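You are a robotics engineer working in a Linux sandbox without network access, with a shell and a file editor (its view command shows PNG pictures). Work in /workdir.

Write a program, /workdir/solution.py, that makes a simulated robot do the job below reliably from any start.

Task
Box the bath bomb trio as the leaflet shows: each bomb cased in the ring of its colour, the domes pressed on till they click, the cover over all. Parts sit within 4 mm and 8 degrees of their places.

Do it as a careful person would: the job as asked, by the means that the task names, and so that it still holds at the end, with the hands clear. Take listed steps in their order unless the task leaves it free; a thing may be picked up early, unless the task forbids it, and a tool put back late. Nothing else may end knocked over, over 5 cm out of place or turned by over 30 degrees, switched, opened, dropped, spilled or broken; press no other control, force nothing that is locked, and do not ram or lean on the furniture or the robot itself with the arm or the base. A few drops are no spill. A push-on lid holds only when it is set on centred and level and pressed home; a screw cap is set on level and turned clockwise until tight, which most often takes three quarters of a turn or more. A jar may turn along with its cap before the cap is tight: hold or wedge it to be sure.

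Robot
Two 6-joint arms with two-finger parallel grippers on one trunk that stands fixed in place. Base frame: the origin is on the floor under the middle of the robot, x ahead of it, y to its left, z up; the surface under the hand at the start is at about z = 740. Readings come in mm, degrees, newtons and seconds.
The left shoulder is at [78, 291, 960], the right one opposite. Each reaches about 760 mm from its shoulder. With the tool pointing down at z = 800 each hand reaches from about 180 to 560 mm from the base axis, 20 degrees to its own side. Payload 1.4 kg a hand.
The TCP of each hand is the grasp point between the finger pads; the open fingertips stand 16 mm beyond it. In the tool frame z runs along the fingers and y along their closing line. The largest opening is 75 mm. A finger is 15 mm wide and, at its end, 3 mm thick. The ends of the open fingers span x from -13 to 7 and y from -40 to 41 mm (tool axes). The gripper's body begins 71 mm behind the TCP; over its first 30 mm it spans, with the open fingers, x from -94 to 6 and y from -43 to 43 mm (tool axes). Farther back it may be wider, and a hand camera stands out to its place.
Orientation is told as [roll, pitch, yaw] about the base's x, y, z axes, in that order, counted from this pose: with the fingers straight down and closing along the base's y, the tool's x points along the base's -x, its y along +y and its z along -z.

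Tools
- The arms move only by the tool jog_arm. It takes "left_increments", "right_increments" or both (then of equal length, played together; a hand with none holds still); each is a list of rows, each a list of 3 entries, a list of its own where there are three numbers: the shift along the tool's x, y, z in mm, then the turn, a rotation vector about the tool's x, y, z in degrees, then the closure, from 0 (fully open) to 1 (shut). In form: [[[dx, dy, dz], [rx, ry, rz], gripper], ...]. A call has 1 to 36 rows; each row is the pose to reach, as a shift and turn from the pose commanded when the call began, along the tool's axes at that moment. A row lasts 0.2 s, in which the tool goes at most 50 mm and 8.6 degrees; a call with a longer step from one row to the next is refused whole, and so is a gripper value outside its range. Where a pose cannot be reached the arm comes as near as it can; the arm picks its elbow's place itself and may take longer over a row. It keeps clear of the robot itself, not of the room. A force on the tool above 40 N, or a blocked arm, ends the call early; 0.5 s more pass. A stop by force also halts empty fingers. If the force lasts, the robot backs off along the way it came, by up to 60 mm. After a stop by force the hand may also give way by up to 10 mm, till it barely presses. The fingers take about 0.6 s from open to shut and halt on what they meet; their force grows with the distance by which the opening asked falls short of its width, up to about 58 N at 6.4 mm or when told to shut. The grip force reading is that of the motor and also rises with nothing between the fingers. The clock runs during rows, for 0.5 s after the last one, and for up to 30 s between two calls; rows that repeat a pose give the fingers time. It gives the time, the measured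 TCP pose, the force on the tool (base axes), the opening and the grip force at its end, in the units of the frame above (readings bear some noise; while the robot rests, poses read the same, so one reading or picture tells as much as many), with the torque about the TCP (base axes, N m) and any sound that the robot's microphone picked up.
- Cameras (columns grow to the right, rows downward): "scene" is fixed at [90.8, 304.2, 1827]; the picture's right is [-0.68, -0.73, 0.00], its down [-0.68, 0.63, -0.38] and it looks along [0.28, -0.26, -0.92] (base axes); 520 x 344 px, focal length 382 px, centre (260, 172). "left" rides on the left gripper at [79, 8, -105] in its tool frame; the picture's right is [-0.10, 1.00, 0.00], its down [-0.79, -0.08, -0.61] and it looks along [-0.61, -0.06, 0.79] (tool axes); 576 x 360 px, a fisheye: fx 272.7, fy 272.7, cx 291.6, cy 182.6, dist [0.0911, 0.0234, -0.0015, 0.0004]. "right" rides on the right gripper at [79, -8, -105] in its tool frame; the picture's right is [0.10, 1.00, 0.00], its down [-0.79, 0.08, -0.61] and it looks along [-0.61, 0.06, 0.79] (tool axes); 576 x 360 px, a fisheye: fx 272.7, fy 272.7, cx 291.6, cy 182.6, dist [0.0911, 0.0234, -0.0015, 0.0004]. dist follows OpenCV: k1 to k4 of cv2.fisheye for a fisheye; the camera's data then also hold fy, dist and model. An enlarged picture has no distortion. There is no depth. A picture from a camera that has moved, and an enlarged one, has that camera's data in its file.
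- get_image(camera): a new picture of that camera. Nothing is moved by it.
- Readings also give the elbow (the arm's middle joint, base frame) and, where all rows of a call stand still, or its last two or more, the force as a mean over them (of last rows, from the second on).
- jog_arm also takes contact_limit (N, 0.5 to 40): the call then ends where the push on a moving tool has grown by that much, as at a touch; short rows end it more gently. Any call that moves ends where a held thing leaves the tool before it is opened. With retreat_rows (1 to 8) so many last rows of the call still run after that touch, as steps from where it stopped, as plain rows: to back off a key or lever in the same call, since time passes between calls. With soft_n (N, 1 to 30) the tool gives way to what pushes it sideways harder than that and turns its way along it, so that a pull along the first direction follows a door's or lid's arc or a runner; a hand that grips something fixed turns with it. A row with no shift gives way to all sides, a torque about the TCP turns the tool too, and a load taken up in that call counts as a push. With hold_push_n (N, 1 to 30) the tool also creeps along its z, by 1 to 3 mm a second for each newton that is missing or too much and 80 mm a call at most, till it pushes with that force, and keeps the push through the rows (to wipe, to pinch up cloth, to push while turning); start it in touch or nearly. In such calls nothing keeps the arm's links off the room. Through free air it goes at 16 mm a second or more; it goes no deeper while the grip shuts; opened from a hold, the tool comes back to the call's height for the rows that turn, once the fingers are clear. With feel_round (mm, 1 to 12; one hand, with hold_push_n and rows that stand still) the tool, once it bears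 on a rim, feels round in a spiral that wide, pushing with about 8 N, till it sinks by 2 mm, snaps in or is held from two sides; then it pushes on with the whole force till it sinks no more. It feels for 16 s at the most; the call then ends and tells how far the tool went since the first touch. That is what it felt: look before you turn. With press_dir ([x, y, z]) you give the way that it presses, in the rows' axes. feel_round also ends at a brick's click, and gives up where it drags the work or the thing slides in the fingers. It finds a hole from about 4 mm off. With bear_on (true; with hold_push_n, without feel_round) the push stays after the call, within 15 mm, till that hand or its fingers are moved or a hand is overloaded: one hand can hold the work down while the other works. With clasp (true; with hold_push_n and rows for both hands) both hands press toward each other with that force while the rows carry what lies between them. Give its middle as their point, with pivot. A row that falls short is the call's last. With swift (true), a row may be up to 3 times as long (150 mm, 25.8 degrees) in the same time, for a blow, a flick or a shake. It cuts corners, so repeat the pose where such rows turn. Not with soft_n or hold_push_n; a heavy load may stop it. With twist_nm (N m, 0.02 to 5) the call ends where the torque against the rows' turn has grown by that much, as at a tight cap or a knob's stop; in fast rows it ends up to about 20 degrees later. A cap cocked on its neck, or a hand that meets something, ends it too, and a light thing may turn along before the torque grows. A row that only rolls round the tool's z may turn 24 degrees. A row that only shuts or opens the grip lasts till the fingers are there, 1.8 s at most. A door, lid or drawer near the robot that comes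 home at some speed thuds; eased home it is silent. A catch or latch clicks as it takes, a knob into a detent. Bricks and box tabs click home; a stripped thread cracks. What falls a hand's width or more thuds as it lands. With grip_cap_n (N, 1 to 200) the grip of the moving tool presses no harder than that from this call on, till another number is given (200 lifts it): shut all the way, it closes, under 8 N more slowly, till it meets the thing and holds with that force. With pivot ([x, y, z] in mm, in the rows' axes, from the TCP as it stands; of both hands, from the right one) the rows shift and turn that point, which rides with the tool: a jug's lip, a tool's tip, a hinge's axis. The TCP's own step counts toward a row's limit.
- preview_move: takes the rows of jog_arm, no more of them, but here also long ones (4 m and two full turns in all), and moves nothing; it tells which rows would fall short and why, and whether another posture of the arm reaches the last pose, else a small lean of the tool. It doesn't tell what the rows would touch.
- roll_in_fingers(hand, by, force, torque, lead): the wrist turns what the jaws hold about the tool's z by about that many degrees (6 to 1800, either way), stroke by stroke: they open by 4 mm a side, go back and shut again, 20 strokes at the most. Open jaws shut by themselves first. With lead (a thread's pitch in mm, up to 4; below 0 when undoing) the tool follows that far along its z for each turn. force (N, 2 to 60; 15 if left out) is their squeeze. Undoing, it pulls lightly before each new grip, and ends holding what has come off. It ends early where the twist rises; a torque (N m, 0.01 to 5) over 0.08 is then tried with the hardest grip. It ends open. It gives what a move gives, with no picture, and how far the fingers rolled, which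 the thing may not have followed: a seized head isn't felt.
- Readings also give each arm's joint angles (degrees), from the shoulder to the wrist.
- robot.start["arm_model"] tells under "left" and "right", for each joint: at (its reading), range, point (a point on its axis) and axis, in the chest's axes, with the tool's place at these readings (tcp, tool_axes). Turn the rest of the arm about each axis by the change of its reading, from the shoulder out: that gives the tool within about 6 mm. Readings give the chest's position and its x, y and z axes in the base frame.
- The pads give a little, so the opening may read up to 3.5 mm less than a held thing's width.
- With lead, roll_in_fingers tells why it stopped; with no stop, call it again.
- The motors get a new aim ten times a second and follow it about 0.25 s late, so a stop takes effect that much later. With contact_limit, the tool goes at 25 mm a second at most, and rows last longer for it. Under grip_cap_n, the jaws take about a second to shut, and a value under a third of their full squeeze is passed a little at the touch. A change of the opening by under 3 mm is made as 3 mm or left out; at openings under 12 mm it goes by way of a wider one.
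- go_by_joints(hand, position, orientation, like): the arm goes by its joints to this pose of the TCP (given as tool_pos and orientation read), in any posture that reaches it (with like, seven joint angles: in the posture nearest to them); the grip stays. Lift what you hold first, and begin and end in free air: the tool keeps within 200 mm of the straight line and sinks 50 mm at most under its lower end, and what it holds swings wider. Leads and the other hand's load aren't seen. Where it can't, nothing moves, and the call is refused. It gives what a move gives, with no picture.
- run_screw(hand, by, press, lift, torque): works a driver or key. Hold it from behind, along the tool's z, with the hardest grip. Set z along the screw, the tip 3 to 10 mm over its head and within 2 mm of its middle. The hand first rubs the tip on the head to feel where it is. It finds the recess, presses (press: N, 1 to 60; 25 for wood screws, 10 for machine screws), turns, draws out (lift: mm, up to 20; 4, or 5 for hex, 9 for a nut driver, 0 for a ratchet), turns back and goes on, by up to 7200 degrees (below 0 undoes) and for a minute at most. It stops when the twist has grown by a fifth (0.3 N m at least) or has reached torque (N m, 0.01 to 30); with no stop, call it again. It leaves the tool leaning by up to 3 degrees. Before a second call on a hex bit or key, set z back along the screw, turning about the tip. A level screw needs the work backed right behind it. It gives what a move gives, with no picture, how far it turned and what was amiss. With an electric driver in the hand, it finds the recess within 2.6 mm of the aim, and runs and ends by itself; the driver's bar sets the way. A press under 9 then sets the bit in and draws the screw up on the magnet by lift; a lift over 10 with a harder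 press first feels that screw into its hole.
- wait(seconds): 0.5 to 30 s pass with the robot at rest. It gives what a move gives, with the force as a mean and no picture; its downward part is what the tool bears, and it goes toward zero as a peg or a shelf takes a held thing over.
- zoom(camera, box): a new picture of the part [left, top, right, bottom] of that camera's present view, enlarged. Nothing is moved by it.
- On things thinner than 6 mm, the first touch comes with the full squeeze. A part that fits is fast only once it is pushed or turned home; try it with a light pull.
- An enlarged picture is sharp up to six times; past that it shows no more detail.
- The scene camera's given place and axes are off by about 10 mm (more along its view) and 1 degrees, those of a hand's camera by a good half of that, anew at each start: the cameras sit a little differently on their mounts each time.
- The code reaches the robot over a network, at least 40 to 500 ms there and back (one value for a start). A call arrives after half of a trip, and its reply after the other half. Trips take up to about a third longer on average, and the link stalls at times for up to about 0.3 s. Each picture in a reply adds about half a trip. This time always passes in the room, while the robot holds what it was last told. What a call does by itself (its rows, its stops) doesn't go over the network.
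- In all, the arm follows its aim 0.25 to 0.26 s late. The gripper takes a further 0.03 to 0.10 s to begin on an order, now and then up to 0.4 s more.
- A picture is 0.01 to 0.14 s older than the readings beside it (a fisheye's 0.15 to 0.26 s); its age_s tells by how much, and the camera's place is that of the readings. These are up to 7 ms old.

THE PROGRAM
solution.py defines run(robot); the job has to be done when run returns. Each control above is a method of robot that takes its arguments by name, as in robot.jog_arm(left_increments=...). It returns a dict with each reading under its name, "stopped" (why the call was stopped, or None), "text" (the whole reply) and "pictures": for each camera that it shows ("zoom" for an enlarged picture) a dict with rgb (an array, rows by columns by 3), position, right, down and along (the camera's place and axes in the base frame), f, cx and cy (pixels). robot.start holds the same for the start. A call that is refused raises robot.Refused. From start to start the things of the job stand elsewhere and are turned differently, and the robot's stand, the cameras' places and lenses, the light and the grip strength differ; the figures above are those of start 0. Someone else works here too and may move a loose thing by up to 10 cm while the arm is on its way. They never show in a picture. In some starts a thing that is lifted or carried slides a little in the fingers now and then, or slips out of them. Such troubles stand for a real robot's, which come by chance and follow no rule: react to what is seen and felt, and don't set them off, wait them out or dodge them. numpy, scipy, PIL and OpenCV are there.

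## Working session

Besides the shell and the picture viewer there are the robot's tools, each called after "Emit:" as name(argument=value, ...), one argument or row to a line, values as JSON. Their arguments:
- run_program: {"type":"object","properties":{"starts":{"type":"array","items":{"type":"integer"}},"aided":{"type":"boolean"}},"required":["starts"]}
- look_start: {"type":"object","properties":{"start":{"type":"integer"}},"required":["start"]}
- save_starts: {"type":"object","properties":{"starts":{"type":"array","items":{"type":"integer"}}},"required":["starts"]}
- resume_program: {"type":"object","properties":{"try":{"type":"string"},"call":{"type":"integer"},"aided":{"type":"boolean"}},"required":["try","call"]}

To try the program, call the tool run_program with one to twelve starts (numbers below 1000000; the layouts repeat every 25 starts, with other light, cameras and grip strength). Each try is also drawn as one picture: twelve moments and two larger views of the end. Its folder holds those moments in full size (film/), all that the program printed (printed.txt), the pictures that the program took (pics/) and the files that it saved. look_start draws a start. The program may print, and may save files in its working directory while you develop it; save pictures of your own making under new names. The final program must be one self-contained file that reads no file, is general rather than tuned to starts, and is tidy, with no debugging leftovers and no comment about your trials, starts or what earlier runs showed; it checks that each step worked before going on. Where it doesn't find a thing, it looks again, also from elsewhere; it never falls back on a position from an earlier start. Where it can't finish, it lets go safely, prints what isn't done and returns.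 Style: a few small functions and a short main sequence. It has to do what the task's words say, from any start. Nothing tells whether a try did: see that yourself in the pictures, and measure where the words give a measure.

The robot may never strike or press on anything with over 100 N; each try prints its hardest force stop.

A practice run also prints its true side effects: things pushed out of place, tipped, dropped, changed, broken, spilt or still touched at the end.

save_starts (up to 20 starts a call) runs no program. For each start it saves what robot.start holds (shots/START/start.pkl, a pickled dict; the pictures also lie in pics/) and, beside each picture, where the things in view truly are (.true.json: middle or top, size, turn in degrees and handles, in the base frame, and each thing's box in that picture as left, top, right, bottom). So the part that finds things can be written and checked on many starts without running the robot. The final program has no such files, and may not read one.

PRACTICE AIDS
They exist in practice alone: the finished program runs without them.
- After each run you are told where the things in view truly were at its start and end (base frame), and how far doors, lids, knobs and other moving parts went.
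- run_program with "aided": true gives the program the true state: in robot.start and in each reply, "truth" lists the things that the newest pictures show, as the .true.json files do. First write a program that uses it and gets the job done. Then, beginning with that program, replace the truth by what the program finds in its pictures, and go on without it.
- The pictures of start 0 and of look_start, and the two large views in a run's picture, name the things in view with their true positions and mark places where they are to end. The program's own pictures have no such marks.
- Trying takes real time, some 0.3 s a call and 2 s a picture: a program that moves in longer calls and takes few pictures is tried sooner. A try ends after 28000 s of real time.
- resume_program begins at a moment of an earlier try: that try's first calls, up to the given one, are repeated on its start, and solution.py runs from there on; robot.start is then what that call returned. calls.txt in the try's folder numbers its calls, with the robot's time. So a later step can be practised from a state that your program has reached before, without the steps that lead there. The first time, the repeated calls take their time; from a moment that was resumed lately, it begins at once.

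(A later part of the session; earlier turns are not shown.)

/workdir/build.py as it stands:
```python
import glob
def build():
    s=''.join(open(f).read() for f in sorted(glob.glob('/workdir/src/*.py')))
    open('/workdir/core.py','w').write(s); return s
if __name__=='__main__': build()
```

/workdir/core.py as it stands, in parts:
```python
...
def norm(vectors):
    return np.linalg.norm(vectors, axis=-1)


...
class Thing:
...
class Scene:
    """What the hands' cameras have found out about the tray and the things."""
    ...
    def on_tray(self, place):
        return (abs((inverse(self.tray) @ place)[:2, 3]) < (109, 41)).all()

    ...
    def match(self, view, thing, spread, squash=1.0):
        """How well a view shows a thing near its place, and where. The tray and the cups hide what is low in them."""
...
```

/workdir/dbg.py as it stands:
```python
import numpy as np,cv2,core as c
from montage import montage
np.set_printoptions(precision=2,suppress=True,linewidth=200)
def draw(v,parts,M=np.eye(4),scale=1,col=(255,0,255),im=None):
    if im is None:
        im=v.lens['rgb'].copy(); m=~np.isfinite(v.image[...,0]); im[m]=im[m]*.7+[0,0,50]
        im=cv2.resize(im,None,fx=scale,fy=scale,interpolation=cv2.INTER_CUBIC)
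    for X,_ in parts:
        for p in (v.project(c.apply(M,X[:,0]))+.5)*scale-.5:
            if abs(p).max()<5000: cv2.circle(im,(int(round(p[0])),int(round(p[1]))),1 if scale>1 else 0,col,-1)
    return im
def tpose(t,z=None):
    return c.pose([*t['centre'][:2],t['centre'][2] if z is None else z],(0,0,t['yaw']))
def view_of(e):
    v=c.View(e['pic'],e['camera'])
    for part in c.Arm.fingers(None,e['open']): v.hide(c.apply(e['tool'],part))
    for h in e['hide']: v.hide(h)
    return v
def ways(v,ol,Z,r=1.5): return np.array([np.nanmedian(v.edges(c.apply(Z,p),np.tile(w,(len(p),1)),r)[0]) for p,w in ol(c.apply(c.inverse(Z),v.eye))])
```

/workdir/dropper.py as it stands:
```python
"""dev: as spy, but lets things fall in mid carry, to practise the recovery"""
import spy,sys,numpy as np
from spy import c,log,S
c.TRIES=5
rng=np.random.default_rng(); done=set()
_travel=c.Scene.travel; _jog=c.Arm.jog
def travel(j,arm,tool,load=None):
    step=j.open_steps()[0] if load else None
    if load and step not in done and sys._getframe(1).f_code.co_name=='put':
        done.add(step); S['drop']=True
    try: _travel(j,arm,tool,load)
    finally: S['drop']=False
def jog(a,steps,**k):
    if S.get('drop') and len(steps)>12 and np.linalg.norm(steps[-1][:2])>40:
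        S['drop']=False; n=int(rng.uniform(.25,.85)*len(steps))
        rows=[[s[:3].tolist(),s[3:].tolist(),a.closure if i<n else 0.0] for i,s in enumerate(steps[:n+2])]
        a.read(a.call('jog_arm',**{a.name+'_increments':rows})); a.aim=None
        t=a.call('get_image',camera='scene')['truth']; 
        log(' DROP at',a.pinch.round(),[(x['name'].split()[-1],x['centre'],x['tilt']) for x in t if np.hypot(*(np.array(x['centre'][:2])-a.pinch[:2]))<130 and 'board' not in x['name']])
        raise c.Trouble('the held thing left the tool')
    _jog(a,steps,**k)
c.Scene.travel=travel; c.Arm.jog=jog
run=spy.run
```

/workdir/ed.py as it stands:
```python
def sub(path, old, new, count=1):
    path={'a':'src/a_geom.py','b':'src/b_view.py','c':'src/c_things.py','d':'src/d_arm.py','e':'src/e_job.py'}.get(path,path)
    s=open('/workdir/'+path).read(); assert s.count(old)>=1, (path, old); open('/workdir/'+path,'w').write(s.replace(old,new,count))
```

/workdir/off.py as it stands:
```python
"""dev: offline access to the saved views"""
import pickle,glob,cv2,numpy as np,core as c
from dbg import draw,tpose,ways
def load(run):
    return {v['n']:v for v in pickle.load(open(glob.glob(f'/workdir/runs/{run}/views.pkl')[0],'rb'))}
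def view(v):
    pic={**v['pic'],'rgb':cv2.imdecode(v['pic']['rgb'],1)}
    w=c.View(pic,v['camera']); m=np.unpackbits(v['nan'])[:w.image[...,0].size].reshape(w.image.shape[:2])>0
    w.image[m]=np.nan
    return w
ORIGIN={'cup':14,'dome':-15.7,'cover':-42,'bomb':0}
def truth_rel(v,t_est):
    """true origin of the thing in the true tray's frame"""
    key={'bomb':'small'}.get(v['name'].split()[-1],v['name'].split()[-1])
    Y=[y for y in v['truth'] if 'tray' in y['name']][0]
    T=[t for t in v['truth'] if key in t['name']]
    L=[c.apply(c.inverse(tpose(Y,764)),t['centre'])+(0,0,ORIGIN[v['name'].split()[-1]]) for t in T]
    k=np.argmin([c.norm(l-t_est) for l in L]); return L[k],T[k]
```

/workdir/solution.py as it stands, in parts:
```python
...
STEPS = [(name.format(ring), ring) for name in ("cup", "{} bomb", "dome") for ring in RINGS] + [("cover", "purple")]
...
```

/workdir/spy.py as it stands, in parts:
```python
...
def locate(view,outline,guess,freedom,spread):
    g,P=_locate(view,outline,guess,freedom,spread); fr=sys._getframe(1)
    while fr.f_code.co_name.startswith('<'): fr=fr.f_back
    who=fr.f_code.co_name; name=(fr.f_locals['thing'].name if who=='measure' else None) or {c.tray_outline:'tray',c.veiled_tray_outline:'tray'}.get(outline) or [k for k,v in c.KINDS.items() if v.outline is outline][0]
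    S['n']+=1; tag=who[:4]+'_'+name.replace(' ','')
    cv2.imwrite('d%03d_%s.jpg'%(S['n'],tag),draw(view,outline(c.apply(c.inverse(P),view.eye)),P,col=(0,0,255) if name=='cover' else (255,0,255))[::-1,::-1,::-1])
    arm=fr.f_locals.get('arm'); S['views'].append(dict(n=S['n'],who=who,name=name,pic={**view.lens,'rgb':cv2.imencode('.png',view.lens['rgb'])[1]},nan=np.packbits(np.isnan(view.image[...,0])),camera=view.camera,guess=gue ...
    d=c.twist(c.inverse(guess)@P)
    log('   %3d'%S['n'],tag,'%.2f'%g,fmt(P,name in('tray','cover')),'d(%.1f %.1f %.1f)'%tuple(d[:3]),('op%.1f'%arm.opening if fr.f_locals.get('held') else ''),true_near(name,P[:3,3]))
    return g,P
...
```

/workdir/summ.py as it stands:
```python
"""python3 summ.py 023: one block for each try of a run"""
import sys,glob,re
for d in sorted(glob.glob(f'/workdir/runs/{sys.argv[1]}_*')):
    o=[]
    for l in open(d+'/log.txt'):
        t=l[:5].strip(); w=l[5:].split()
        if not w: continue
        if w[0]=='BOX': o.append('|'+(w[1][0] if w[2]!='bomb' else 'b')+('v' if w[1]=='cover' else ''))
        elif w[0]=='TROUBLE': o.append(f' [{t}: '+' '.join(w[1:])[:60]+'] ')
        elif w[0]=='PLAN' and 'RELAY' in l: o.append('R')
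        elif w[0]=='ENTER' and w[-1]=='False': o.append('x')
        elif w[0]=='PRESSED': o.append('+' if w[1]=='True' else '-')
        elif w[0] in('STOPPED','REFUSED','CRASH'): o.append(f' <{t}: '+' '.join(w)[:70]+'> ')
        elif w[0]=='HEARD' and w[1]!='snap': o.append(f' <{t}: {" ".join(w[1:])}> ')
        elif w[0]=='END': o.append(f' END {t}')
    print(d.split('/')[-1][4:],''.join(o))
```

```bash
cd /workdir && python3 build.py && python3 -c "import core" && diff old/core_fallback1.py core.py; grep -h "iden_cup" runs/03[0-3]_*/log.txt | grep "rel(" | awk '$4>0.6 && $4<0.8' | cut -c1-150 | head -30
```

```text
19a20,21
> STEPS = [(name.format(ring), ring) for name in ("cup", "{} bomb", "dome") for ring in RINGS] + [("cover", "purple")]
> TRIES = 8    # at each step
254a257,260
> def best_of(fits):
>     return max(fits, key=lambda found: found[0])
> 
> 
262a269,270
>     if len(curve) < 10:
>         return 0.0, guess
269c277
<     return max(fits, key=lambda found: found[0])
---
>     return best_of(fits)
396a405,409
> def seat_of(name, ring):
>     """Where a thing belongs, in the tray's frame."""
>     return pose((RINGS[ring], 0, KINDS[name].seat))
> 
> 
401d413
<     missed: int = 0    # looks in a row that didn't show it
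811a824,826
>     def open_steps(self):
>         return [step for step in STEPS if step not in self.boxed]
> 
822c837
<         """Whether another thing of its kind is already noted where the view shows it."""
---
>         """Whether another thing of its shape is already noted where the view shows it."""
825c840,841
<                 if other is not thing and other.name == thing.name]
---
>                 if other is not thing and other.kind.body is thing.kind.body
>                 and tilt(inverse(other.place) @ thing.place) < 25]
830a847,851
>     def unbox(self, ring):
>         """Count what is in a ring as loose again."""
>         for step in [step for step in self.boxed if step[1] == ring]:
>             self.loose.append(Thing(step[0], self.tray @ self.boxed.pop(step).place))
> 
932,933c953,954
<     def scan(self, arm, tray_too):
<         """Note the things that the hand's camera shows and that aren't known yet."""
---
>     def scan(self, arm, lost):
>         """Note the things that the hand's camera shows and that aren't known yet. Lost ones may be on the tray."""
937c958,959
<         for guesses in (*spot_bombs(view), *spot_covers(view), *spot_cases(view)):
---
>         seated = [[Thing(name, self.tray @ seat_of(name, ring))] for name, ring in product(lost, RINGS)]
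>         for guesses in (*seated, *spot_bombs(view), *spot_covers(view), *spot_cases(view)):
939c961
<             if (norm(point[:2] - view.eye[:2]) < radius and (tray_too or not self.on_tray(guesses[0].place))
---
>             if (norm(point[:2] - view.eye[:2]) < radius and (lost or not self.on_tray(guesses[0].place))
941c963,973
<                 self.identify(arm, guesses)
---
>                 self.identify(arm, guesses, lost)
> 
>     def match(self, view, thing, spread, squash=1.0):
>         """How well a view shows a thing near its place, and where. The tray and the cups hide what is low in them."""
>         kind = thing.kind
>         hidden = (TRAY_TOP + 16 * (kind.freedom is BALL)) * self.on_tray(thing.place) - thing.place[2, 3]
> 
>         def outline(eye):
>             return [(curve[curve[:, 0, 2] > hidden] * (1, squash, 1), colour) for curve, colour in kind.outline(eye)]
> 
>         return locate(view, outline, thing.place, kind.freedom, spread)
943,944c975,976
<     def identify(self, arm, guesses):
<         """Take a close look at something, and note it as what fits it well. A ring looks much like a cup."""
---
>     def identify(self, arm, guesses, lost):
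>         """Take a close look at something, and note it as what fits it well. A lost thing may lie askew."""
946,947c978,983
<         fits = [(*locate(view, thing.kind.outline, thing.place, thing.kind.freedom, 24), thing) for thing in guesses]
<         score, place, thing = max(fits, key=lambda found: found[0])
---
>         score, place, thing = best_of((*self.match(view, thing, 24), thing) for thing in guesses)
>         kind = thing.kind
>         least = 0.78 if thing.name == "cover" else 0.69 if self.on_tray(place) else 0.6
>         if thing.name in lost and kind.freedom is not BALL and 0.25 < score < least:
>             least, askew = 0.75, [place @ pose(turn=turn) for turn in circle(30, count=6)[:, 0]]
>             score, place = best_of(locate(view, kind.outline, guess, kind.freedom, 9) for guess in askew)
949,950c985
<         least = 0.78 if thing.name == "cover" or thing.name == "cup" and self.on_tray(place) else 0.6
<         if score > least and -25 < place[2, 3] - thing.kind.rest - MAT < 45 and not self.is_known(thing, view):
---
>         if score > least and -25 < place[2, 3] - kind.rest - MAT < 65 and not self.is_known(thing, view):
953,957c988,992
<     def survey(self, wanted, near):
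<         """Look round till all the wanted things are known."""
<         tour = self.tour(near)
<         while Counter(wanted) - Counter(thing.name for thing in self.loose) and (arm := next(tour, None)):
<             self.scan(arm, near is not None)
---
>     def survey(self, near):
>         """Look round till all that is still to be boxed is known. What was lost near a place is sought there first."""
>         tour, wanted = self.tour(near), Counter(name for name, _ in self.open_steps())
>         while (missing := wanted - Counter(thing.name for thing in self.loose)) and (arm := next(tour, None)):
>             self.scan(arm, () if near is None else missing)
962,967c997
<         squash = (1, kind.squash if held and arm.opening < kind.widths[0] - 0.6 else 1, 1)
<         hidden = (TRAY_TOP + 16 * (kind.freedom is BALL)) * self.on_tray(thing.place) - thing.place[2, 3]
< 
<         def outline(eye):
<             return [(curve[curve[:, 0, 2] > hidden] * squash, colour) for curve, colour in kind.outline(eye)]
< 
---
>         squash = kind.squash if held and arm.opening < kind.widths[0] - 0.6 else 1
969c999
<         score, place = locate(view, outline, thing.place, kind.freedom, spread)
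---
>         score, place = self.match(view, thing, spread, squash=squash)
973,975c1003
<             thing.missed += 1
<             if thing.missed > 2 or not self.on_tray(thing.place):
<                 self.forget(thing)
---
>             self.forget(thing)
977c1005
<         thing.place, thing.missed = place, 0
---
>         thing.place = place
998,1001d1025
< STEPS = [(name.format(ring), ring) for name in ("cup", "{} bomb", "dome") for ring in RINGS] + [("cover", "purple")]
< TRIES = 8    # at each step
< 
< 
1030,1032d1053
<     def open_steps(self):
<         return [step for step in STEPS if step not in self.boxed]
< 
1044c1065
<             hold = pose((0, 0, kind.pinch), (0, 0, turn)) @ leaning(lean)
---
>             hold = pose((0, 0, kind.pinch + 11 * (seated and kind.freedom is BALL)), (0, 0, turn)) @ leaning(lean)
1155,1157c1176,1177
<             if self.load.thing.name != "dome":
<                 del self.boxed["cup", ring]
<                 self.loose.append(Thing("cup", cup))
---
>             if self.load.thing.name != "dome" or self.failures > 1:
>                 self.unbox(ring)
1224,1225c1244,1245
<         seat = pose((RINGS[ring], 0, KINDS[name].seat))
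<         self.survey([name for name, _ in self.open_steps()], self.last)
---
>         seat = seat_of(name, ring)
>         self.survey(self.last)
 426    111 iden_cup 0.67 (438.3 113.1 780.9|-0.3 0.2) d(-2.5 -3.8 6.9)  T(449, 107, 766) t0 rel(-67.0 0.0)
 467    134 iden_cup 0.73 (439.0 115.2 778.8|-0.8 -0.0) d(-1.4 -5.1 4.8)  T(449, 107, 766) t0 rel(-67.0 0.0)
 477    139 iden_cup 0.68 (436.4 111.4 778.7|0.2 0.3) d(2.4 -3.1 4.7)  T(449, 107, 766) t0 rel(-67.0 0.0)
 678    219 iden_cup 0.73 (438.2 112.7 780.7|-0.3 0.3) d(-2.2 -5.4 6.7)  T(449, 107, 766) t0 rel(-67.0 0.0)
 701    230 iden_cup 0.63 (427.6 46.8 795.9|-14.6 14.8) d(-12.6 10.0 21.9)  T(448, 41, 766) t0 rel(-1.0 -1.0)
 722    238 iden_cup 0.76 (435.6 111.0 778.9|0.2 0.4) d(-0.6 -2.3 4.9)  T(449, 107, 766) t0 rel(-67.0 0.0)
 773    260 iden_cup 0.73 (439.4 110.1 778.8|-0.1 0.6) d(-2.7 -5.3 4.8)  T(449, 107, 766) t0 rel(-67.0 0.0)
 954    340 iden_cup 0.67 (427.8 46.6 795.1|-13.3 15.5) d(-6.9 5.6 21.1)  T(448, 41, 766) t0 rel(-1.0 -1.0)
 975    351 iden_cup 0.79 (438.6 113.7 780.6|-0.5 0.2) d(-1.3 -5.9 6.6)  T(449, 107, 766) t0 rel(-67.0 0.0)
1019    365 iden_cup 0.63 (437.9 111.7 778.7|-0.1 0.4) d(-1.7 -2.4 4.7)  T(449, 107, 766) t0 rel(-67.0 0.0)
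1198    439 iden_cup 0.74 (439.3 111.7 780.2|-0.3 0.3) d(-2.9 -5.0 6.2)  T(449, 107, 766) t0 rel(-67.0 0.0)
1218    449 iden_cup 0.63 (427.7 46.3 794.7|-11.0 18.2) d(-5.3 5.4 20.7)  T(448, 41, 766) t0 rel(-1.0 -1.0)
1246    465 iden_cup 0.75 (437.8 110.8 779.5|0.0 0.4) d(-2.2 -2.6 5.5)  T(449, 107, 766) t0 rel(-67.0 0.0)
 630    180 iden_cup 0.71 (430.7 141.0 778.4|0.1 0.9) d(-2.2 2.2 4.4)  T(446, 138, 766) t0 rel(-66.9 -0.5)
 644    201 iden_cup 0.67 (431.8 139.3 779.3|-0.4 0.2) d(-3.9 0.8 5.3)  T(446, 138, 766) t0 rel(-66.9 -0.5)
 673    237 iden_cup 0.65 (428.4 141.6 777.5|0.6 1.3) d(-5.3 6.1 3.5)  T(446, 138, 766) t0 rel(-66.9 -0.5)
 683    244 iden_cup 0.67 (431.3 142.8 777.6|0.4 1.0) d(-2.9 4.4 3.6)  T(446, 138, 766) t0 rel(-66.9 -0.5)
 741    269 iden_cup 0.79 (304.6 121.0 779.6|-0.3 0.7) d(-1.0 -3.5 5.6)  T(311, 118, 766) t0 rel(69.6 -1.9)
 801    296 iden_cup 0.70 (431.8 140.1 779.9|-0.6 0.1) d(-4.5 1.8 5.9)  T(446, 138, 766) t0 rel(-66.9 -0.5)
 837    342 iden_cup 0.64 (427.9 142.1 777.3|0.7 1.3) d(-4.5 4.5 3.3)  T(446, 138, 766) t0 rel(-66.9 -0.5)
 846    351 iden_cup 0.69 (431.4 142.5 777.7|0.4 1.0) d(-3.0 4.1 3.7)  T(446, 138, 766) t0 rel(-66.9 -0.5)
 871    362 iden_cup 0.64 (435.4 142.9 783.1|-1.3 -1.5) d(-4.9 -10.7 9.1)  T(446, 138, 766) t0 rel(-66.9 -0.5)
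 892    379 iden_cup 0.66 (300.4 92.8 799.7|1.9 2.1) d(-7.7 -9.8 25.7)  T(311, 118, 766) t0 rel(69.6 -1.9)
 940    393 iden_cup 0.68 (430.3 142.4 780.6|-0.5 1.0) d(-3.8 3.7 6.6)  T(446, 138, 766) t0 rel(-66.9 -0.5)
 954    414 iden_cup 0.67 (432.6 140.2 780.4|-0.6 0.1) d(-3.4 0.9 6.4)  T(446, 138, 766) t0 rel(-66.9 -0.5)
 979    446 iden_cup 0.64 (427.2 141.0 777.6|0.8 1.5) d(-5.0 4.9 3.6)  T(446, 138, 766) t0 rel(-66.9 -0.5)
 986    453 iden_cup 0.69 (430.0 142.4 778.2|0.4 1.3) d(-3.8 5.8 4.2)  T(446, 138, 766) t0 rel(-66.9 -0.5)
1087    493 iden_cup 0.75 (432.3 140.9 780.3|-0.7 0.1) d(-2.6 0.8 6.3)  T(446, 138, 766) t0 rel(-66.9 -0.5)
1101    512 iden_cup 0.72 (430.7 141.8 778.5|0.3 0.9) d(-2.3 2.4 4.5)  T(446, 138, 766) t0 rel(-66.9 -0.5)
1133    544 iden_cup 0.67 (427.9 141.9 777.7|0.6 1.3) d(-4.3 4.6 3.7)  T(446, 138, 766) t0 rel(-66.9 -0.5)
```

```bash
cd /workdir && python3 - <<'EOF'
from ed import sub
sub('spy.py','''    while fr.f_code.co_name.startswith('<'): fr=fr.f_back
    who=fr.f_code.co_name; name=(fr.f_locals['thing'].name if who=='measure' else None) or''','''    name=fr.f_locals['thing'].name if fr.f_code.co_name=='match' else None
    while fr.f_code.co_name.startswith('<') or fr.f_code.co_name in('match','best_of'): fr=fr.f_back
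    who=fr.f_code.co_name; name=name or''')
EOF
cat > t51.py <<'EOF'
from off import *
import glob
s=c.Scene.__new__(c.Scene)
for r in sorted(glob.glob('runs/03[0-3]_*')):
    try: V=load(r.split('/')[-1])
    except Exception: continue
    tray=None
    for n,v in V.items():
        if v['name']=='tray' and v['g']>.8: tray=v['P']
        if v['who']=='identify' and v['name']=='cup' and tray is not None:
            s.tray=tray
            if not s.on_tray(v['guess']): continue
            if any('cup' in t['name'] and c.norm(np.array(t['centre'][:2])-v['guess'][:2,3])<35 for t in v['truth']): continue
            if v['g']<.5: continue
            g,P=s.match(view(v),c.Thing('cup',v['guess']),24)
            print(r[5:],n,round(v['g'],2),round(g,2),P[:3,3].round())
EOF
python3 t51.py | sort -k4 -n | tail -12
```

```text
033_start28 109 0.54 0.58 [421. -28. 783.]
033_start28 328 0.55 0.58 [420. -28. 783.]
033_start28 56 0.54 0.58 [423.  49. 782.]
033_start28 76 0.55 0.58 [424.  51. 783.]
033_start29 111 0.54 0.58 [296. 133. 779.]
033_start31 207 0.5 0.58 [393. -61. 781.]
033_start31 301 0.53 0.58 [414. -91. 782.]
033_start26 79 0.5 0.59 [408.  29. 778.]
033_start28 217 0.52 0.59 [420. -29. 783.]
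033_start31 392 0.5 0.59 [ 436. -118.  781.]
033_start26 55 0.59 0.61 [340. -11. 782.]
```

```bash
cd /workdir && python3 - <<'EOF'
from ed import sub
sub('dropper.py','rng=np.random.default_rng(); done=set()','''rng=np.random.default_rng(); done=set(c.STEPS)-{c.STEPS[rng.integers(3)],c.STEPS[3+rng.integers(3)],c.STEPS[6+rng.integers(3)],c.STEPS[9]}''')
sub('dropper.py','rng.uniform(.25,.85)','rng.uniform(.15,.8)')
EOF
printf "import sys; sys.path.insert(0,'/workdir')\nfrom dropper import run\n" > solution.py
```

```text
(no output)
```

Emit:
run_program(
  starts=[26,28,29,31,33],
  aided=true,
)

```text
start 26: the program ran to its end; ended at 1364 s after 748 calls; force stops 0; side effects: none; picture: runs/035_start26/film.png
truly, at the start (base frame, mm): gift tray middle [426.0, -1.0, 755.0], turned -176.0 degrees; case cup middle [451.0, -110.0, 760.0], turned -75.0 degrees; small bath bomb middle [456.0, 333.0, 768.0], turned -164.0 degrees; case cup middle [579.0, 445.0, 754.0], turned -132.0 degrees; small bath bomb middle [289.0, 365.0, 768.0], turned -170.0 degrees; case cup middle [404.0, 454.0, 760.0], turned 167.0 degrees; small bath bomb middle [350.0, 214.0, 768.0], turned 22.0 degrees; ribboned cover middle [566.0, -314.0, 787.0], turned 110.0 degrees; case dome middle [342.0, -122.0, 762.0], turned 95.0 degrees; case dome middle [350.0, -240.0, 762.0], turned 116.0 degrees; case dome middle [411.0, -400.0, 761.0], turned -127.0 degrees; bath bomb board middle [399.0, 40.0, 747.0], turned -90.0 degrees
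truly, at the end (base frame, mm): gift tray middle [426.0, -4.0, 755.0], turned -175.0 degrees; case cup middle [492.0, 2.0, 766.0], turned -50.0 degrees; small bath bomb middle [491.0, 2.0, 778.0], turned 155.0 degrees; case cup middle [357.0, -10.0, 766.0], turned -166.0 degrees; small bath bomb middle [424.0, -3.0, 778.0], turned 128.0 degrees; case cup middle [425.0, -4.0, 766.0], turned 172.0 degrees; small bath bomb middle [356.0, -9.0, 778.0], turned -40.0 degrees; ribboned cover middle [425.0, -5.0, 794.0], turned -175.0 degrees; case dome middle [492.0, 2.0, 790.0], turned 103.0 degrees; case dome middle [425.0, -4.0, 790.0], turned 116.0 degrees; case dome middle [357.0, -10.0, 790.0], turned -92.0 degrees
cup, orange ring: the held thing left the tool
cup, purple ring: the cup isn't seen where it should be
green bomb, green ring: the held thing left the tool
dome, orange ring: the held thing left the tool
dome, purple ring: the dome isn't seen where it should be
cover, purple ring: the held thing left the tool

start 28: the program ran to its end; ended at 2410 s after 1401 calls; force stops 0; side effects: none; picture: runs/035_start28/film.png
truly, at the start (base frame, mm): gift tray middle [449.0, 40.0, 755.0], turned -90.0 degrees; case cup middle [532.0, -25.0, 760.0], turned -86.0 degrees; small bath bomb middle [356.0, 425.0, 768.0], turned -1.0 degrees; case cup middle [470.0, 284.0, 760.0], turned -137.0 degrees; small bath bomb middle [447.0, 487.0, 762.0], turned 93.0 degrees; case cup middle [540.0, 389.0, 760.0], turned -95.0 degrees; small bath bomb middle [333.0, 118.0, 768.0], turned -135.0 degrees; ribboned cover middle [542.0, -334.0, 788.0], turned -48.0 degrees; case dome middle [318.0, 15.0, 762.0], turned 58.0 degrees; case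 dome middle [379.0, -399.0, 761.0], turned -154.0 degrees; case dome middle [296.0, -207.0, 762.0], turned 53.0 degrees; bath bomb board middle [399.0, 40.0, 747.0], turned -90.0 degrees
truly, at the end (base frame, mm): gift tray middle [449.0, 40.0, 755.0], turned -90.0 degrees; case cup middle [448.0, 109.0, 766.0], turned -112.0 degrees; small bath bomb middle [447.0, 109.0, 778.0], turned -81.0 degrees; case cup middle [449.0, 41.0, 766.0], turned 171.0 degrees; small bath bomb middle [448.0, 41.0, 778.0], turned -57.0 degrees; case cup middle [448.0, -27.0, 766.0], turned -177.0 degrees; small bath bomb middle [448.0, -28.0, 778.0], turned -146.0 degrees; ribboned cover middle [531.0, -130.0, 785.0], turned 58.0 degrees; case dome middle [448.0, 109.0, 790.0], turned 36.0 degrees; case dome middle [448.0, -27.0, 790.0], turned -98.0 degrees; case dome middle [449.0, 41.0, 790.0], turned 68.0 degrees
truly, parts that move: brown carton left bottom flap turns from 90 (shut) to 0 (open) degrees: 0 at the start, 0 to 0 on the way, 0 at the end; brown carton front bottom flap turns from 90 (shut) to 0 (open) degrees: 0 at the start, 0 to 0 on the way, 0 at the end; brown carton back bottom flap turns from 90 (shut) to 0 (open) degrees: 0 at the start, 0 to 0 on the way, 0 at the end
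cup, orange ring: the held thing left the tool
purple bomb, purple ring: the held thing left the tool
dome, green ring: the held thing left the tool
cover, purple ring: the held thing left the tool
cover, purple ring: no cover is found
cover, purple ring: no cover is found
cover, purple ring: no cover is found
cover, purple ring: no cover is found
Not done: cover (purple ring)

start 29: the program ran to its end; ended at 1141 s after 750 calls; force stops 0; side effects: none; picture: runs/035_start29/film.png
truly, at the start (base frame, mm): gift tray middle [380.0, 127.0, 755.0], turned -171.0 degrees; case cup middle [520.0, 254.0, 760.0], turned 17.0 degrees; small bath bomb middle [408.0, 539.0, 762.0], turned -9.0 degrees; case cup middle [273.0, 337.0, 760.0], turned 158.0 degrees; small bath bomb middle [339.0, 450.0, 768.0], turned 123.0 degrees; case cup middle [570.0, 506.0, 754.0], turned -93.0 degrees; small bath bomb middle [405.0, 248.0, 768.0], turned -136.0 degrees; ribboned cover middle [473.0, -276.0, 788.0], turned -88.0 degrees; case dome middle [316.0, -74.0, 762.0], turned -90.0 degrees; case dome middle [271.0, -154.0, 762.0], turned -170.0 degrees; case dome middle [284.0, -288.0, 762.0], turned 38.0 degrees; bath bomb board middle [380.0, 85.0, 747.0], turned -90.0 degrees
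truly, at the end (base frame, mm): gift tray middle [379.0, 128.0, 755.0], turned -171.0 degrees; case cup middle [445.0, 138.0, 766.0], turned 1.0 degrees; small bath bomb middle [444.0, 139.0, 778.0], turned -66.0 degrees; case cup middle [378.0, 128.0, 766.0], turned 87.0 degrees; small bath bomb middle [377.0, 128.0, 778.0], turned 63.0 degrees; case cup middle [310.0, 118.0, 766.0], turned -79.0 degrees; small bath bomb middle [311.0, 117.0, 778.0], turned -90.0 degrees; ribboned cover middle [379.0, 128.0, 794.0], turned 9.0 degrees; case dome middle [445.0, 138.0, 790.0], turned -56.0 degrees; case dome middle [378.0, 128.0, 790.0], turned -117.0 degrees; case dome middle [310.0, 118.0, 790.0], turned 15.0 degrees
cup, orange ring: the held thing left the tool
green bomb, green ring: the held thing left the tool
dome, green ring: the dome isn't seen where it should be
dome, green ring: the held thing left the tool
cover, purple ring: the held thing left the tool

start 31: the program ran to its end; ended at 1384 s after 1022 calls; force stops 0; side effects: trio green on the floor; picture: runs/035_start31/film.png
truly, at the start (base frame, mm): gift tray middle [408.0, 19.0, 755.0], turned -90.0 degrees; case cup middle [294.0, -55.0, 760.0], turned -168.0 degrees; small bath bomb middle [314.0, 336.0, 768.0], turned -19.0 degrees; case cup middle [569.0, 392.0, 760.0], turned 171.0 degrees; small bath bomb middle [434.0, 333.0, 768.0], turned 77.0 degrees; case cup middle [319.0, 261.0, 760.0], turned -4.0 degrees; small bath bomb middle [338.0, 177.0, 768.0], turned 27.0 degrees; ribboned cover middle [502.0, -280.0, 788.0], turned -91.0 degrees; case dome middle [319.0, 29.0, 762.0], turned 3.0 degrees; case dome middle [307.0, -288.0, 762.0], turned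 -37.0 degrees; case dome middle [391.0, -364.0, 762.0], turned -91.0 degrees; bath bomb board middle [410.0, 6.0, 747.0], turned -91.0 degrees; bath bomb leaflet middle [716.0, 63.0, 873.0], turned -93.0 degrees
truly, at the end (base frame, mm): gift tray middle [408.0, 19.0, 755.0], turned -90.0 degrees; case cup middle [409.0, 87.0, 766.0], turned -134.0 degrees; small bath bomb middle [408.0, 86.0, 778.0], turned -115.0 degrees; case cup middle [407.0, -49.0, 766.0], turned 102.0 degrees; small bath bomb middle [407.0, 19.0, 778.0], turned 19.0 degrees; case cup middle [407.0, 19.0, 766.0], turned -18.0 degrees; ribboned cover middle [502.0, -280.0, 788.0], turned -91.0 degrees; case dome middle [319.0, 29.0, 762.0], turned 3.0 degrees; case dome middle [307.0, -288.0, 762.0], turned -37.0 degrees; case dome middle [391.0, -364.0, 762.0], turned -91.0 degrees
cup, orange ring: the held thing left the tool
green bomb, green ring: the held thing left the tool
green bomb, green ring: no green bomb is found
green bomb, green ring: no green bomb is found
green bomb, green ring: no green bomb is found
green bomb, green ring: no green bomb is found
Not done: green bomb (green ring), dome (orange ring), dome (purple ring), dome (green ring), cover (purple ring)

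start 33: the program ran to its end; ended at 1108 s after 870 calls; force stops 0; side effects: trio purple on the floor; picture: runs/035_start33/film.png
truly, at the start (base frame, mm): gift tray middle [343.0, 85.0, 755.0], turned 178.0 degrees; small bath bomb middle [361.0, 357.0, 768.0], turned -47.0 degrees; case cup middle [453.0, 362.0, 760.0], turned -150.0 degrees; small bath bomb middle [408.0, 509.0, 768.0], turned -11.0 degrees; case cup middle [322.0, 494.0, 760.0], turned 70.0 degrees; small bath bomb middle [361.0, 177.0, 768.0], turned 138.0 degrees; ribboned cover middle [490.0, -192.0, 788.0], turned -91.0 degrees; case dome middle [530.0, 20.0, 762.0], turned -82.0 degrees; case dome middle [318.0, -173.0, 762.0], turned -99.0 degrees; case dome middle [313.0, -283.0, 762.0], turned 179.0 degrees; bath bomb board middle [398.0, 94.0, 747.0], turned -91.0 degrees
truly, at the end (base frame, mm): gift tray middle [342.0, 85.0, 755.0], turned 178.0 degrees; case cup middle [409.0, 83.0, 766.0], turned -98.0 degrees; small bath bomb middle [410.0, 83.0, 778.0], turned -92.0 degrees; case cup middle [344.0, 79.0, 771.0], turned -164.0 degrees; case cup middle [273.0, 87.0, 766.0], turned 14.0 degrees; small bath bomb middle [449.0, 234.0, 768.0], turned -25.0 degrees; ribboned cover middle [490.0, -192.0, 788.0], turned -91.0 degrees; case dome middle [530.0, 20.0, 762.0], turned -82.0 degrees; case dome middle [318.0, -173.0, 762.0], turned -99.0 degrees; case dome middle [313.0, -283.0, 762.0], turned 179.0 degrees
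cup, purple ring: the held thing left the tool
purple bomb, purple ring: the held thing left the tool
purple bomb, purple ring: no purple bomb is found
purple bomb, purple ring: no purple bomb is found
purple bomb, purple ring: no purple bomb is found
purple bomb, purple ring: no purple bomb is found
Not done: purple bomb (purple ring), green bomb (green ring), dome (orange ring), dome (purple ring), dome (green ring), cover (purple ring)
```

```bash
cd /workdir; python3 summ.py 035; grep -h DROP runs/035_*/log.txt | cut -c1-420; echo; grep -n -A14 "DROP" runs/035_start28/log.txt | tail -22 | cut -c1-170; grep iden_cover runs/035_start28/log.txt | tail -40 | cut -c1-150
```

```text
start26 |c <183: thud>  [183: the held thing left the tool] |c|c [330: the cup isn't seen where it should be] |c|c|b|b|b [707: the held thing left the tool] |b|d [858: the held thing left the tool] |d+|dR [966: the dome isn't seen where it should be] |d+|d+|cv [1248: the held thing left the tool] |cv END 1363
start28 |c [194: the held thing left the tool] |c|c|c|b|b [562: the held thing left the tool] |bR|b|d+|d+|d <1057: thud>  [1057: the held thing left the tool] |d+|cv [1249: the held thing left the tool] |cv [1542: no cover is found] |cv [1811: no cover is found] |cv [2111: no cover is found] |cv [2398: no cover is found]  END 2409
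start29 |c [163: the held thing left the tool] |c|c|c|b|b|b [431: the held thing left the tool] |b|d+|d+|d [735: the dome isn't seen where it should be] |d [805: the held thing left the tool] |d+|cv [979: the held thing left the tool] |cvR END 1141
start31 |c [161: the held thing left the tool] |c|c|c|b|b|b [534: the held thing left the tool] |b [737: no green bomb is found] |b [954: no green bomb is found] |b [1162: no green bomb is found] |b [1374: no green bomb is found]  END 1384
start33 |c|c [178: the held thing left the tool] |c|c|b|b [381: the held thing left the tool]  <387: thud, thud> |b [565: no purple bomb is found] |b [750: no purple bomb is found] |b [935: no purple bomb is found] |b [1097: no purple bomb is found]  END 1107
 183  DROP at [447. -83. 856.] [('tray', [426.0, -1.0, 755.0], 0), ('cup', [455.0, -109.0, 760.0], 0), ('dome', [342.0, -122.0, 762.0], 0)]
 707  DROP at [342.  33. 847.] [('tray', [426.0, -1.0, 755.0], 0), ('cup', [357.0, -5.0, 766.0], 0), ('bomb', [426.0, -1.0, 778.0], 2), ('cup', [425.0, -1.0, 766.0], 0), ('bomb', [360.0, 53.0, 768.0], 93)]
 858  DROP at [477.   7. 833.] [('tray', [426.0, -1.0, 755.0], 0), ('cup', [492.0, 4.0, 766.0], 0), ('bomb', [491.0, 4.0, 778.0], 6), ('cup', [357.0, -5.0, 766.0], 0), ('bomb', [426.0, -1.0, 778.0], 2), ('cup', [425.0, -1.0, 766.0], 0), ('bomb', [357.0, -5.0, 778.0], 99), ('dome', [492.0, 4.0, 791.0], 0)]
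1248  DROP at [430. -49. 906.] [('tray', [426.0, -4.0, 755.0], 0), ('cup', [492.0, 2.0, 766.0], 0), ('bomb', [491.0, 2.0, 778.0], 6), ('cup', [357.0, -10.0, 766.0], 0), ('bomb', [424.0, -3.0, 778.0], 3), ('cup', [425.0, -4.0, 766.0], 0), ('bomb', [356.0, -9.0, 778.0], 73), ('cover', [463.0, -115.0, 798.0], 17), ('dome', [492.0, 2.0, 790.0], 0), ('dome', [425.0, -4.0, 790.0], 0), ('dome', [357.0, -10.0, 790.0], 0)]
 194  DROP at [452.  90. 834.] [('tray', [449.0, 40.0, 755.0], 0), ('cup', [511.0, 38.0, 760.0], 0), ('bomb', [333.0, 118.0, 768.0], 0)]
 562  DROP at [445. 170. 846.] [('cup', [448.0, 108.0, 766.0], 0), ('bomb', [447.0, 109.0, 778.0], 1), ('cup', [448.0, 41.0, 766.0], 0), ('bomb', [447.0, 174.0, 768.0], 143), ('bomb', [333.0, 118.0, 768.0], 0)]
1057  DROP at [ 353. -285.  875.] [('dome', [391.0, -333.0, 762.0], 0)]
1249  DROP at [434.   9. 899.] [('tray', [449.0, 40.0, 755.0], 0), ('cup', [448.0, 109.0, 766.0], 0), ('bomb', [447.0, 109.0, 778.0], 1), ('cup', [449.0, 41.0, 766.0], 0), ('bomb', [448.0, 41.0, 778.0], 157), ('cup', [448.0, -27.0, 766.0], 0), ('bomb', [448.0, -28.0, 778.0], 3), ('dome', [448.0, 109.0, 790.0], 0), ('dome', [448.0, -27.0, 790.0], 0), ('dome', [449.0, 41.0, 790.0], 0)]
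 163  DROP at [434. 140. 834.] [('tray', [380.0, 127.0, 755.0], 0), ('cup', [447.0, 139.0, 766.0], 0), ('bomb', [405.0, 248.0, 768.0], 0)]
 431  DROP at [344. 185. 845.] [('tray', [380.0, 127.0, 755.0], 0), ('cup', [446.0, 138.0, 766.0], 0), ('bomb', [446.0, 139.0, 778.0], 4), ('cup', [379.0, 128.0, 766.0], 0), ('bomb', [378.0, 128.0, 778.0], 2), ('cup', [311.0, 118.0, 766.0], 0), ('bomb', [368.0, 207.0, 768.0], 50)]
 805  DROP at [ 272. -102.  844.] [('dome', [274.0, -149.0, 762.0], 0)]
 979  DROP at [ 446. -182.  902.] [('cover', [457.0, -226.0, 788.0], 0)]
 161  DROP at [410.  63. 836.] [('tray', [408.0, 19.0, 755.0], 0), ('cup', [389.0, 62.0, 778.0], 0), ('dome', [319.0, 29.0, 762.0], 0)]
 534  DROP at [380.  17. 858.] [('tray', [408.0, 19.0, 755.0], 0), ('cup', [409.0, 87.0, 766.0], 0), ('bomb', [408.0, 86.0, 778.0], 9), ('cup', [407.0, -49.0, 766.0], 0), ('bomb', [407.0, 19.0, 778.0], 4), ('cup', [407.0, 19.0, 766.0], 0), ('dome', [319.0, 29.0, 762.0], 0)]
 178  DROP at [334.  86. 839.] [('tray', [343.0, 85.0, 755.0], 0), ('cup', [410.0, 83.0, 766.0], 0), ('cup', [352.0, 107.0, 778.0], 0), ('bomb', [361.0, 177.0, 768.0], 0)]
 381  DROP at [338. 114. 845.] [('tray', [342.0, 85.0, 755.0], 0), ('cup', [409.0, 83.0, 766.0], 0), ('bomb', [410.0, 83.0, 778.0], 8), ('cup', [344.0, 79.0, 771.0], 26), ('cup', [273.0, 87.0, 766.0], 0)]

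462-1097    283 iden_dome 0.36 (413.9 -28.2 781.6|9.3 -18.5) d(-10.9 -3.4 -0.8)  T(448, 40, 790) t0 rel(0.0 -1.0)
463-1097    284 iden_dome 0.30 (409.2 -39.6 782.0|17.2 -1.7) d(1.8 -7.9 0.6)  T(448, 40, 790) t0 rel(0.0 -1.0)
464-1097    285 iden_dome 0.29 (415.5 -37.2 772.5|8.8 10.5) d(-3.6 0.8 -3.4)  T(448, 40, 790) t0 rel(0.0 -1.0)
465-1097    286 iden_dome 0.22 (412.8 -44.7 778.1|1.7 17.7) d(6.0 -2.6 -1.9)  T(448, 40, 790) t0 rel(0.0 -1.0)
466-1097    287 iden_orangebomb 0.18 (531.6 -326.7 742.8|0.0 -0.0) d(-0.4 11.3 -25.2)  T(447, -27, 778) t1 rel(67.0 -2.0)
467-1097    288 iden_greenbomb 0.16 (429.0 -1.4 764.3|0.0 0.0) d(-5.0 -1.4 -3.7)  T(447, -27, 778) t1 rel(67.0 -2.0)
--
522:1249  DROP at [434.   9. 899.] [('tray', [449.0, 40.0, 755.0], 0), ('cup', [448.0, 109.0, 766.0], 0), ('bomb', [447.0, 109.0, 778.0], 1), ('cup', [449.0, 41.0, 766.0]
523-1249      MOVE r to [ 37.  53.  44.  69.  70. -51.] by [ 38.3  11.1 -20.    9.3 -37.6 -93.9] off [-2.8 -4.3  8.  -3.6  3.7  9.7] [  3. -34.  -2.]
524-1249  TROUBLE the held thing left the tool
525-1270      LEANT l 1.0 travel
526-1275      LEANT l 1.0 travel
527-1277    317 read_tray 0.95 (429.9 44.2 763.5|0.2 -0.3|-94.9) d(-0.3 1.9 -0.5)  T(449, 40, 755) t0 y-90
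528-1277 BOX cover purple call 725 cpu 88 drag [[[0.3, 0.1], [0.6, -0.2], [0.1, 0.3]], [[0.4, 0.1], [0.1, 0.3], [-0.0, -0.2]]]
529-1277    318 iden_cover 0.10 (451.4 96.9 736.8|-1.8 -3.6|-97.0) d(13.5 16.4 -15.2)  T(531, -130, 785) t145 y58
530-1277    319 iden_cover 0.05 (422.9 29.3 765.6|-1.4 -4.1|-94.2) d(15.4 -6.1 13.6)  T(531, -130, 785) t145 y58
531-1277    320 iden_cover 0.06 (414.6 -24.0 745.4|1.1 3.1|-95.1) d(1.2 -9.7 -6.6)  T(531, -130, 785) t145 y58
532-1277    321 iden_greenbomb 0.00 (425.8 -28.7 771.3|-0.0 0.0) d(1.8 -2.7 3.3)  T(448, -28, 778) t3 rel(68.0 -1.0)
533-1277    322 iden_cup 0.86 (435.1 112.2 779.7|-0.4 -0.2) d(-1.6 1.9 5.7)  T(448, 109, 766) t0 rel(-69.0 -1.0)
534-1277    323 iden_dome 0.00 (448.1 105.4 746.0|0.0 0.0) d(0.0 0.0 0.0)  T(448, 109, 790) t0 rel(-69.0 -1.0)
535-1277    324 iden_cup 0.80 (430.3 45.1 780.1|0.1 -0.0) d(-0.6 2.0 6.1)  T(449, 41, 766) t0 rel(-1.0 0.0)
536-1277    325 iden_dome 0.38 (442.4 30.8 745.6|0.0 -0.0) d(0.6 -1.4 -0.4)  T(449, 41, 790) t0 rel(-1.0 0.0)
2084    767 iden_cover 0.03 (435.8 112.0 776.5|16.6 24.3|-93.4) d(8.1 -3.5 2.2)  T(531, -130, 785) t145 y58
2084    768 iden_cover 0.01 (439.4 112.7 777.9|-12.5 27.3|-100.0) d(7.9 2.8 4.1)  T(531, -130, 785) t145 y58
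2145    776 iden_cover 0.05 (440.3 103.9 747.4|0.8 -1.5|-94.5) d(7.5 4.7 -4.6)  T(531, -130, 785) t145 y58
2145    777 iden_cover 0.05 (425.9 48.8 770.8|-2.2 -0.1|-93.5) d(-4.3 -4.8 18.8)  T(531, -130, 785) t145 y58
2145    778 iden_cover 0.04 (425.6 1.8 751.0|3.8 1.6|-94.7) d(-25.4 -1.0 -1.0)  T(531, -130, 785) t145 y58
2166    788 iden_cover 0.11 (443.2 101.9 771.4|-2.3 -2.0|-93.0) d(9.3 7.8 19.4)  T(531, -130, 785) t145 y58
2166    789 iden_cover 0.03 (425.8 52.4 770.1|-0.9 -0.0|-95.0) d(-7.8 -5.2 18.1)  T(531, -130, 785) t145 y58
2166    790 iden_cover 0.07 (416.1 -24.2 748.5|-0.5 2.6|-94.3) d(1.3 -8.3 -3.5)  T(531, -130, 785) t145 y58
2181    804 iden_cover 0.07 (446.1 128.3 741.1|-0.9 2.1|-95.8) d(-17.3 8.4 -10.9)  T(531, -130, 785) t145 y58
2181    805 iden_cover 0.04 (408.7 45.7 760.0|1.7 1.7|-95.2) d(0.3 -21.7 8.0)  T(531, -130, 785) t145 y58
2181    806 iden_cover 0.04 (421.7 -24.4 771.8|-0.4 2.1|-95.7) d(0.9 -2.7 19.8)  T(531, -130, 785) t145 y58
2206    819 iden_cover 0.20 (450.8 128.2 753.6|0.4 -1.5|-94.5) d(-17.6 13.0 1.6)  T(531, -130, 785) t145 y58
2206    820 iden_cover 0.04 (438.9 27.6 768.3|-0.7 0.1|-95.0) d(15.7 10.0 16.3)  T(531, -130, 785) t145 y58
2206    821 iden_cover 0.06 (441.7 1.8 741.6|0.7 1.4|-94.0) d(-26.8 15.0 -10.4)  T(531, -130, 785) t145 y58
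2224    826 iden_cover 0.04 (437.5 102.5 766.6|-0.1 0.4|-95.0) d(9.2 2.0 14.6)  T(531, -130, 785) t145 y58
2224    827 iden_cover 0.05 (447.1 61.4 734.4|0.1 -1.1|-94.4) d(-18.7 15.2 -17.6)  T(531, -130, 785) t145 y58
2224    828 iden_cover 0.04 (427.4 -33.9 768.3|-3.4 0.3|-95.9) d(10.0 3.8 16.3)  T(531, -130, 785) t145 y58
2239    833 iden_cover 0.08 (452.1 112.3 737.6|0.7 0.1|-94.2) d(-1.8 15.7 -14.4)  T(531, -130, 785) t145 y58
2239    834 iden_cover 0.07 (427.4 13.0 738.2|-1.8 0.2|-94.6) d(31.2 -0.2 -13.8)  T(531, -130, 785) t145 y58
2239    835 iden_cover 0.05 (419.7 3.6 745.3|-0.3 -1.0|-93.8) d(-26.8 -7.0 -6.7)  T(531, -130, 785) t145 y58
2251    845 iden_cover 0.05 (435.4 83.5 750.6|-0.4 -0.5|-95.4) d(28.3 1.7 -1.4)  T(531, -130, 785) t145 y58
2251    846 iden_cover 0.06 (437.8 29.9 724.2|3.0 0.4|-93.9) d(13.5 8.6 -27.8)  T(531, -130, 785) t145 y58
2251    847 iden_cover 0.07 (419.7 -12.3 754.5|1.3 0.9|-94.0) d(-10.9 -5.7 2.5)  T(531, -130, 785) t145 y58
2266    853 iden_cover 0.08 (441.5 109.5 752.3|-0.5 -2.9|-97.7) d(1.8 5.4 0.3)  T(531, -130, 785) t145 y58
2266    854 iden_cover 0.07 (415.6 52.5 759.4|-1.1 -0.7|-94.4) d(-7.1 -15.4 7.4)  T(531, -130, 785) t145 y58
2266    855 iden_cover 0.06 (413.1 -41.7 762.3|1.8 -0.2|-94.3) d(19.0 -9.7 10.3)  T(531, -130, 785) t145 y58
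2282    871 iden_cover 0.17 (456.4 126.2 765.9|-3.7 -0.9|-94.7) d(-16.1 18.8 13.9)  T(531, -130, 785) t145 y58
2282    872 iden_cover 0.12 (426.2 42.1 744.2|0.1 -0.3|-91.5) d(2.3 -3.9 -7.8)  T(531, -130, 785) t145 y58
2282    873 iden_cover 0.14 (421.5 -26.7 780.5|-0.0 -0.0|-95.4) d(3.3 -2.6 28.5)  T(531, -130, 785) t145 y58
2299    879 iden_cover 0.30 (437.0 -38.5 776.2|-0.2 -0.6|-93.8) d(13.7 13.8 24.2)  T(531, -130, 785) t145 y58
2299    880 iden_cover 0.09 (434.4 -35.8 775.4|-28.9 1.4|-92.7) d(-2.5 -2.8 0.7)  T(531, -130, 785) t145 y58
2299    881 iden_cover 0.04 (440.1 -41.5 776.0|-16.2 -23.6|-86.4) d(2.7 3.3 0.3)  T(531, -130, 785) t145 y58
2299    882 iden_cover 0.07 (445.5 -38.6 785.5|12.6 -25.7|-95.4) d(-5.1 5.9 9.9)  T(531, -130, 785) t145 y58
2299    883 iden_cover 0.07 (430.5 -35.3 777.2|26.0 0.6|-88.3) d(-2.8 -6.2 -2.5)  T(531, -130, 785) t145 y58
2299    884 iden_cover 0.06 (428.8 -40.2 765.2|17.0 20.1|-92.5) d(-3.2 -4.9 -12.5)  T(531, -130, 785) t145 y58
2299    885 iden_cover 0.06 (429.4 -37.1 772.5|-13.2 24.6|-98.8) d(-1.9 -8.3 -0.9)  T(531, -130, 785) t145 y58
2320    890 iden_cover 0.06 (441.7 127.9 746.2|-0.2 0.5|-95.1) d(-16.4 4.1 -5.8)  T(531, -130, 785) t145 y58
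2320    891 iden_cover 0.11 (429.6 61.8 759.9|0.0 0.6|-95.2) d(-17.6 -2.3 7.9)  T(531, -130, 785) t145 y58
2335    905 iden_cover 0.07 (433.8 117.8 748.4|0.8 -0.5|-94.3) d(-5.8 -3.0 -3.6)  T(531, -130, 785) t145 y58
2345    910 iden_cover 0.16 (439.1 112.8 751.5|-1.0 -1.2|-98.8) d(-1.2 2.8 -0.5)  T(531, -130, 785) t145 y58
```

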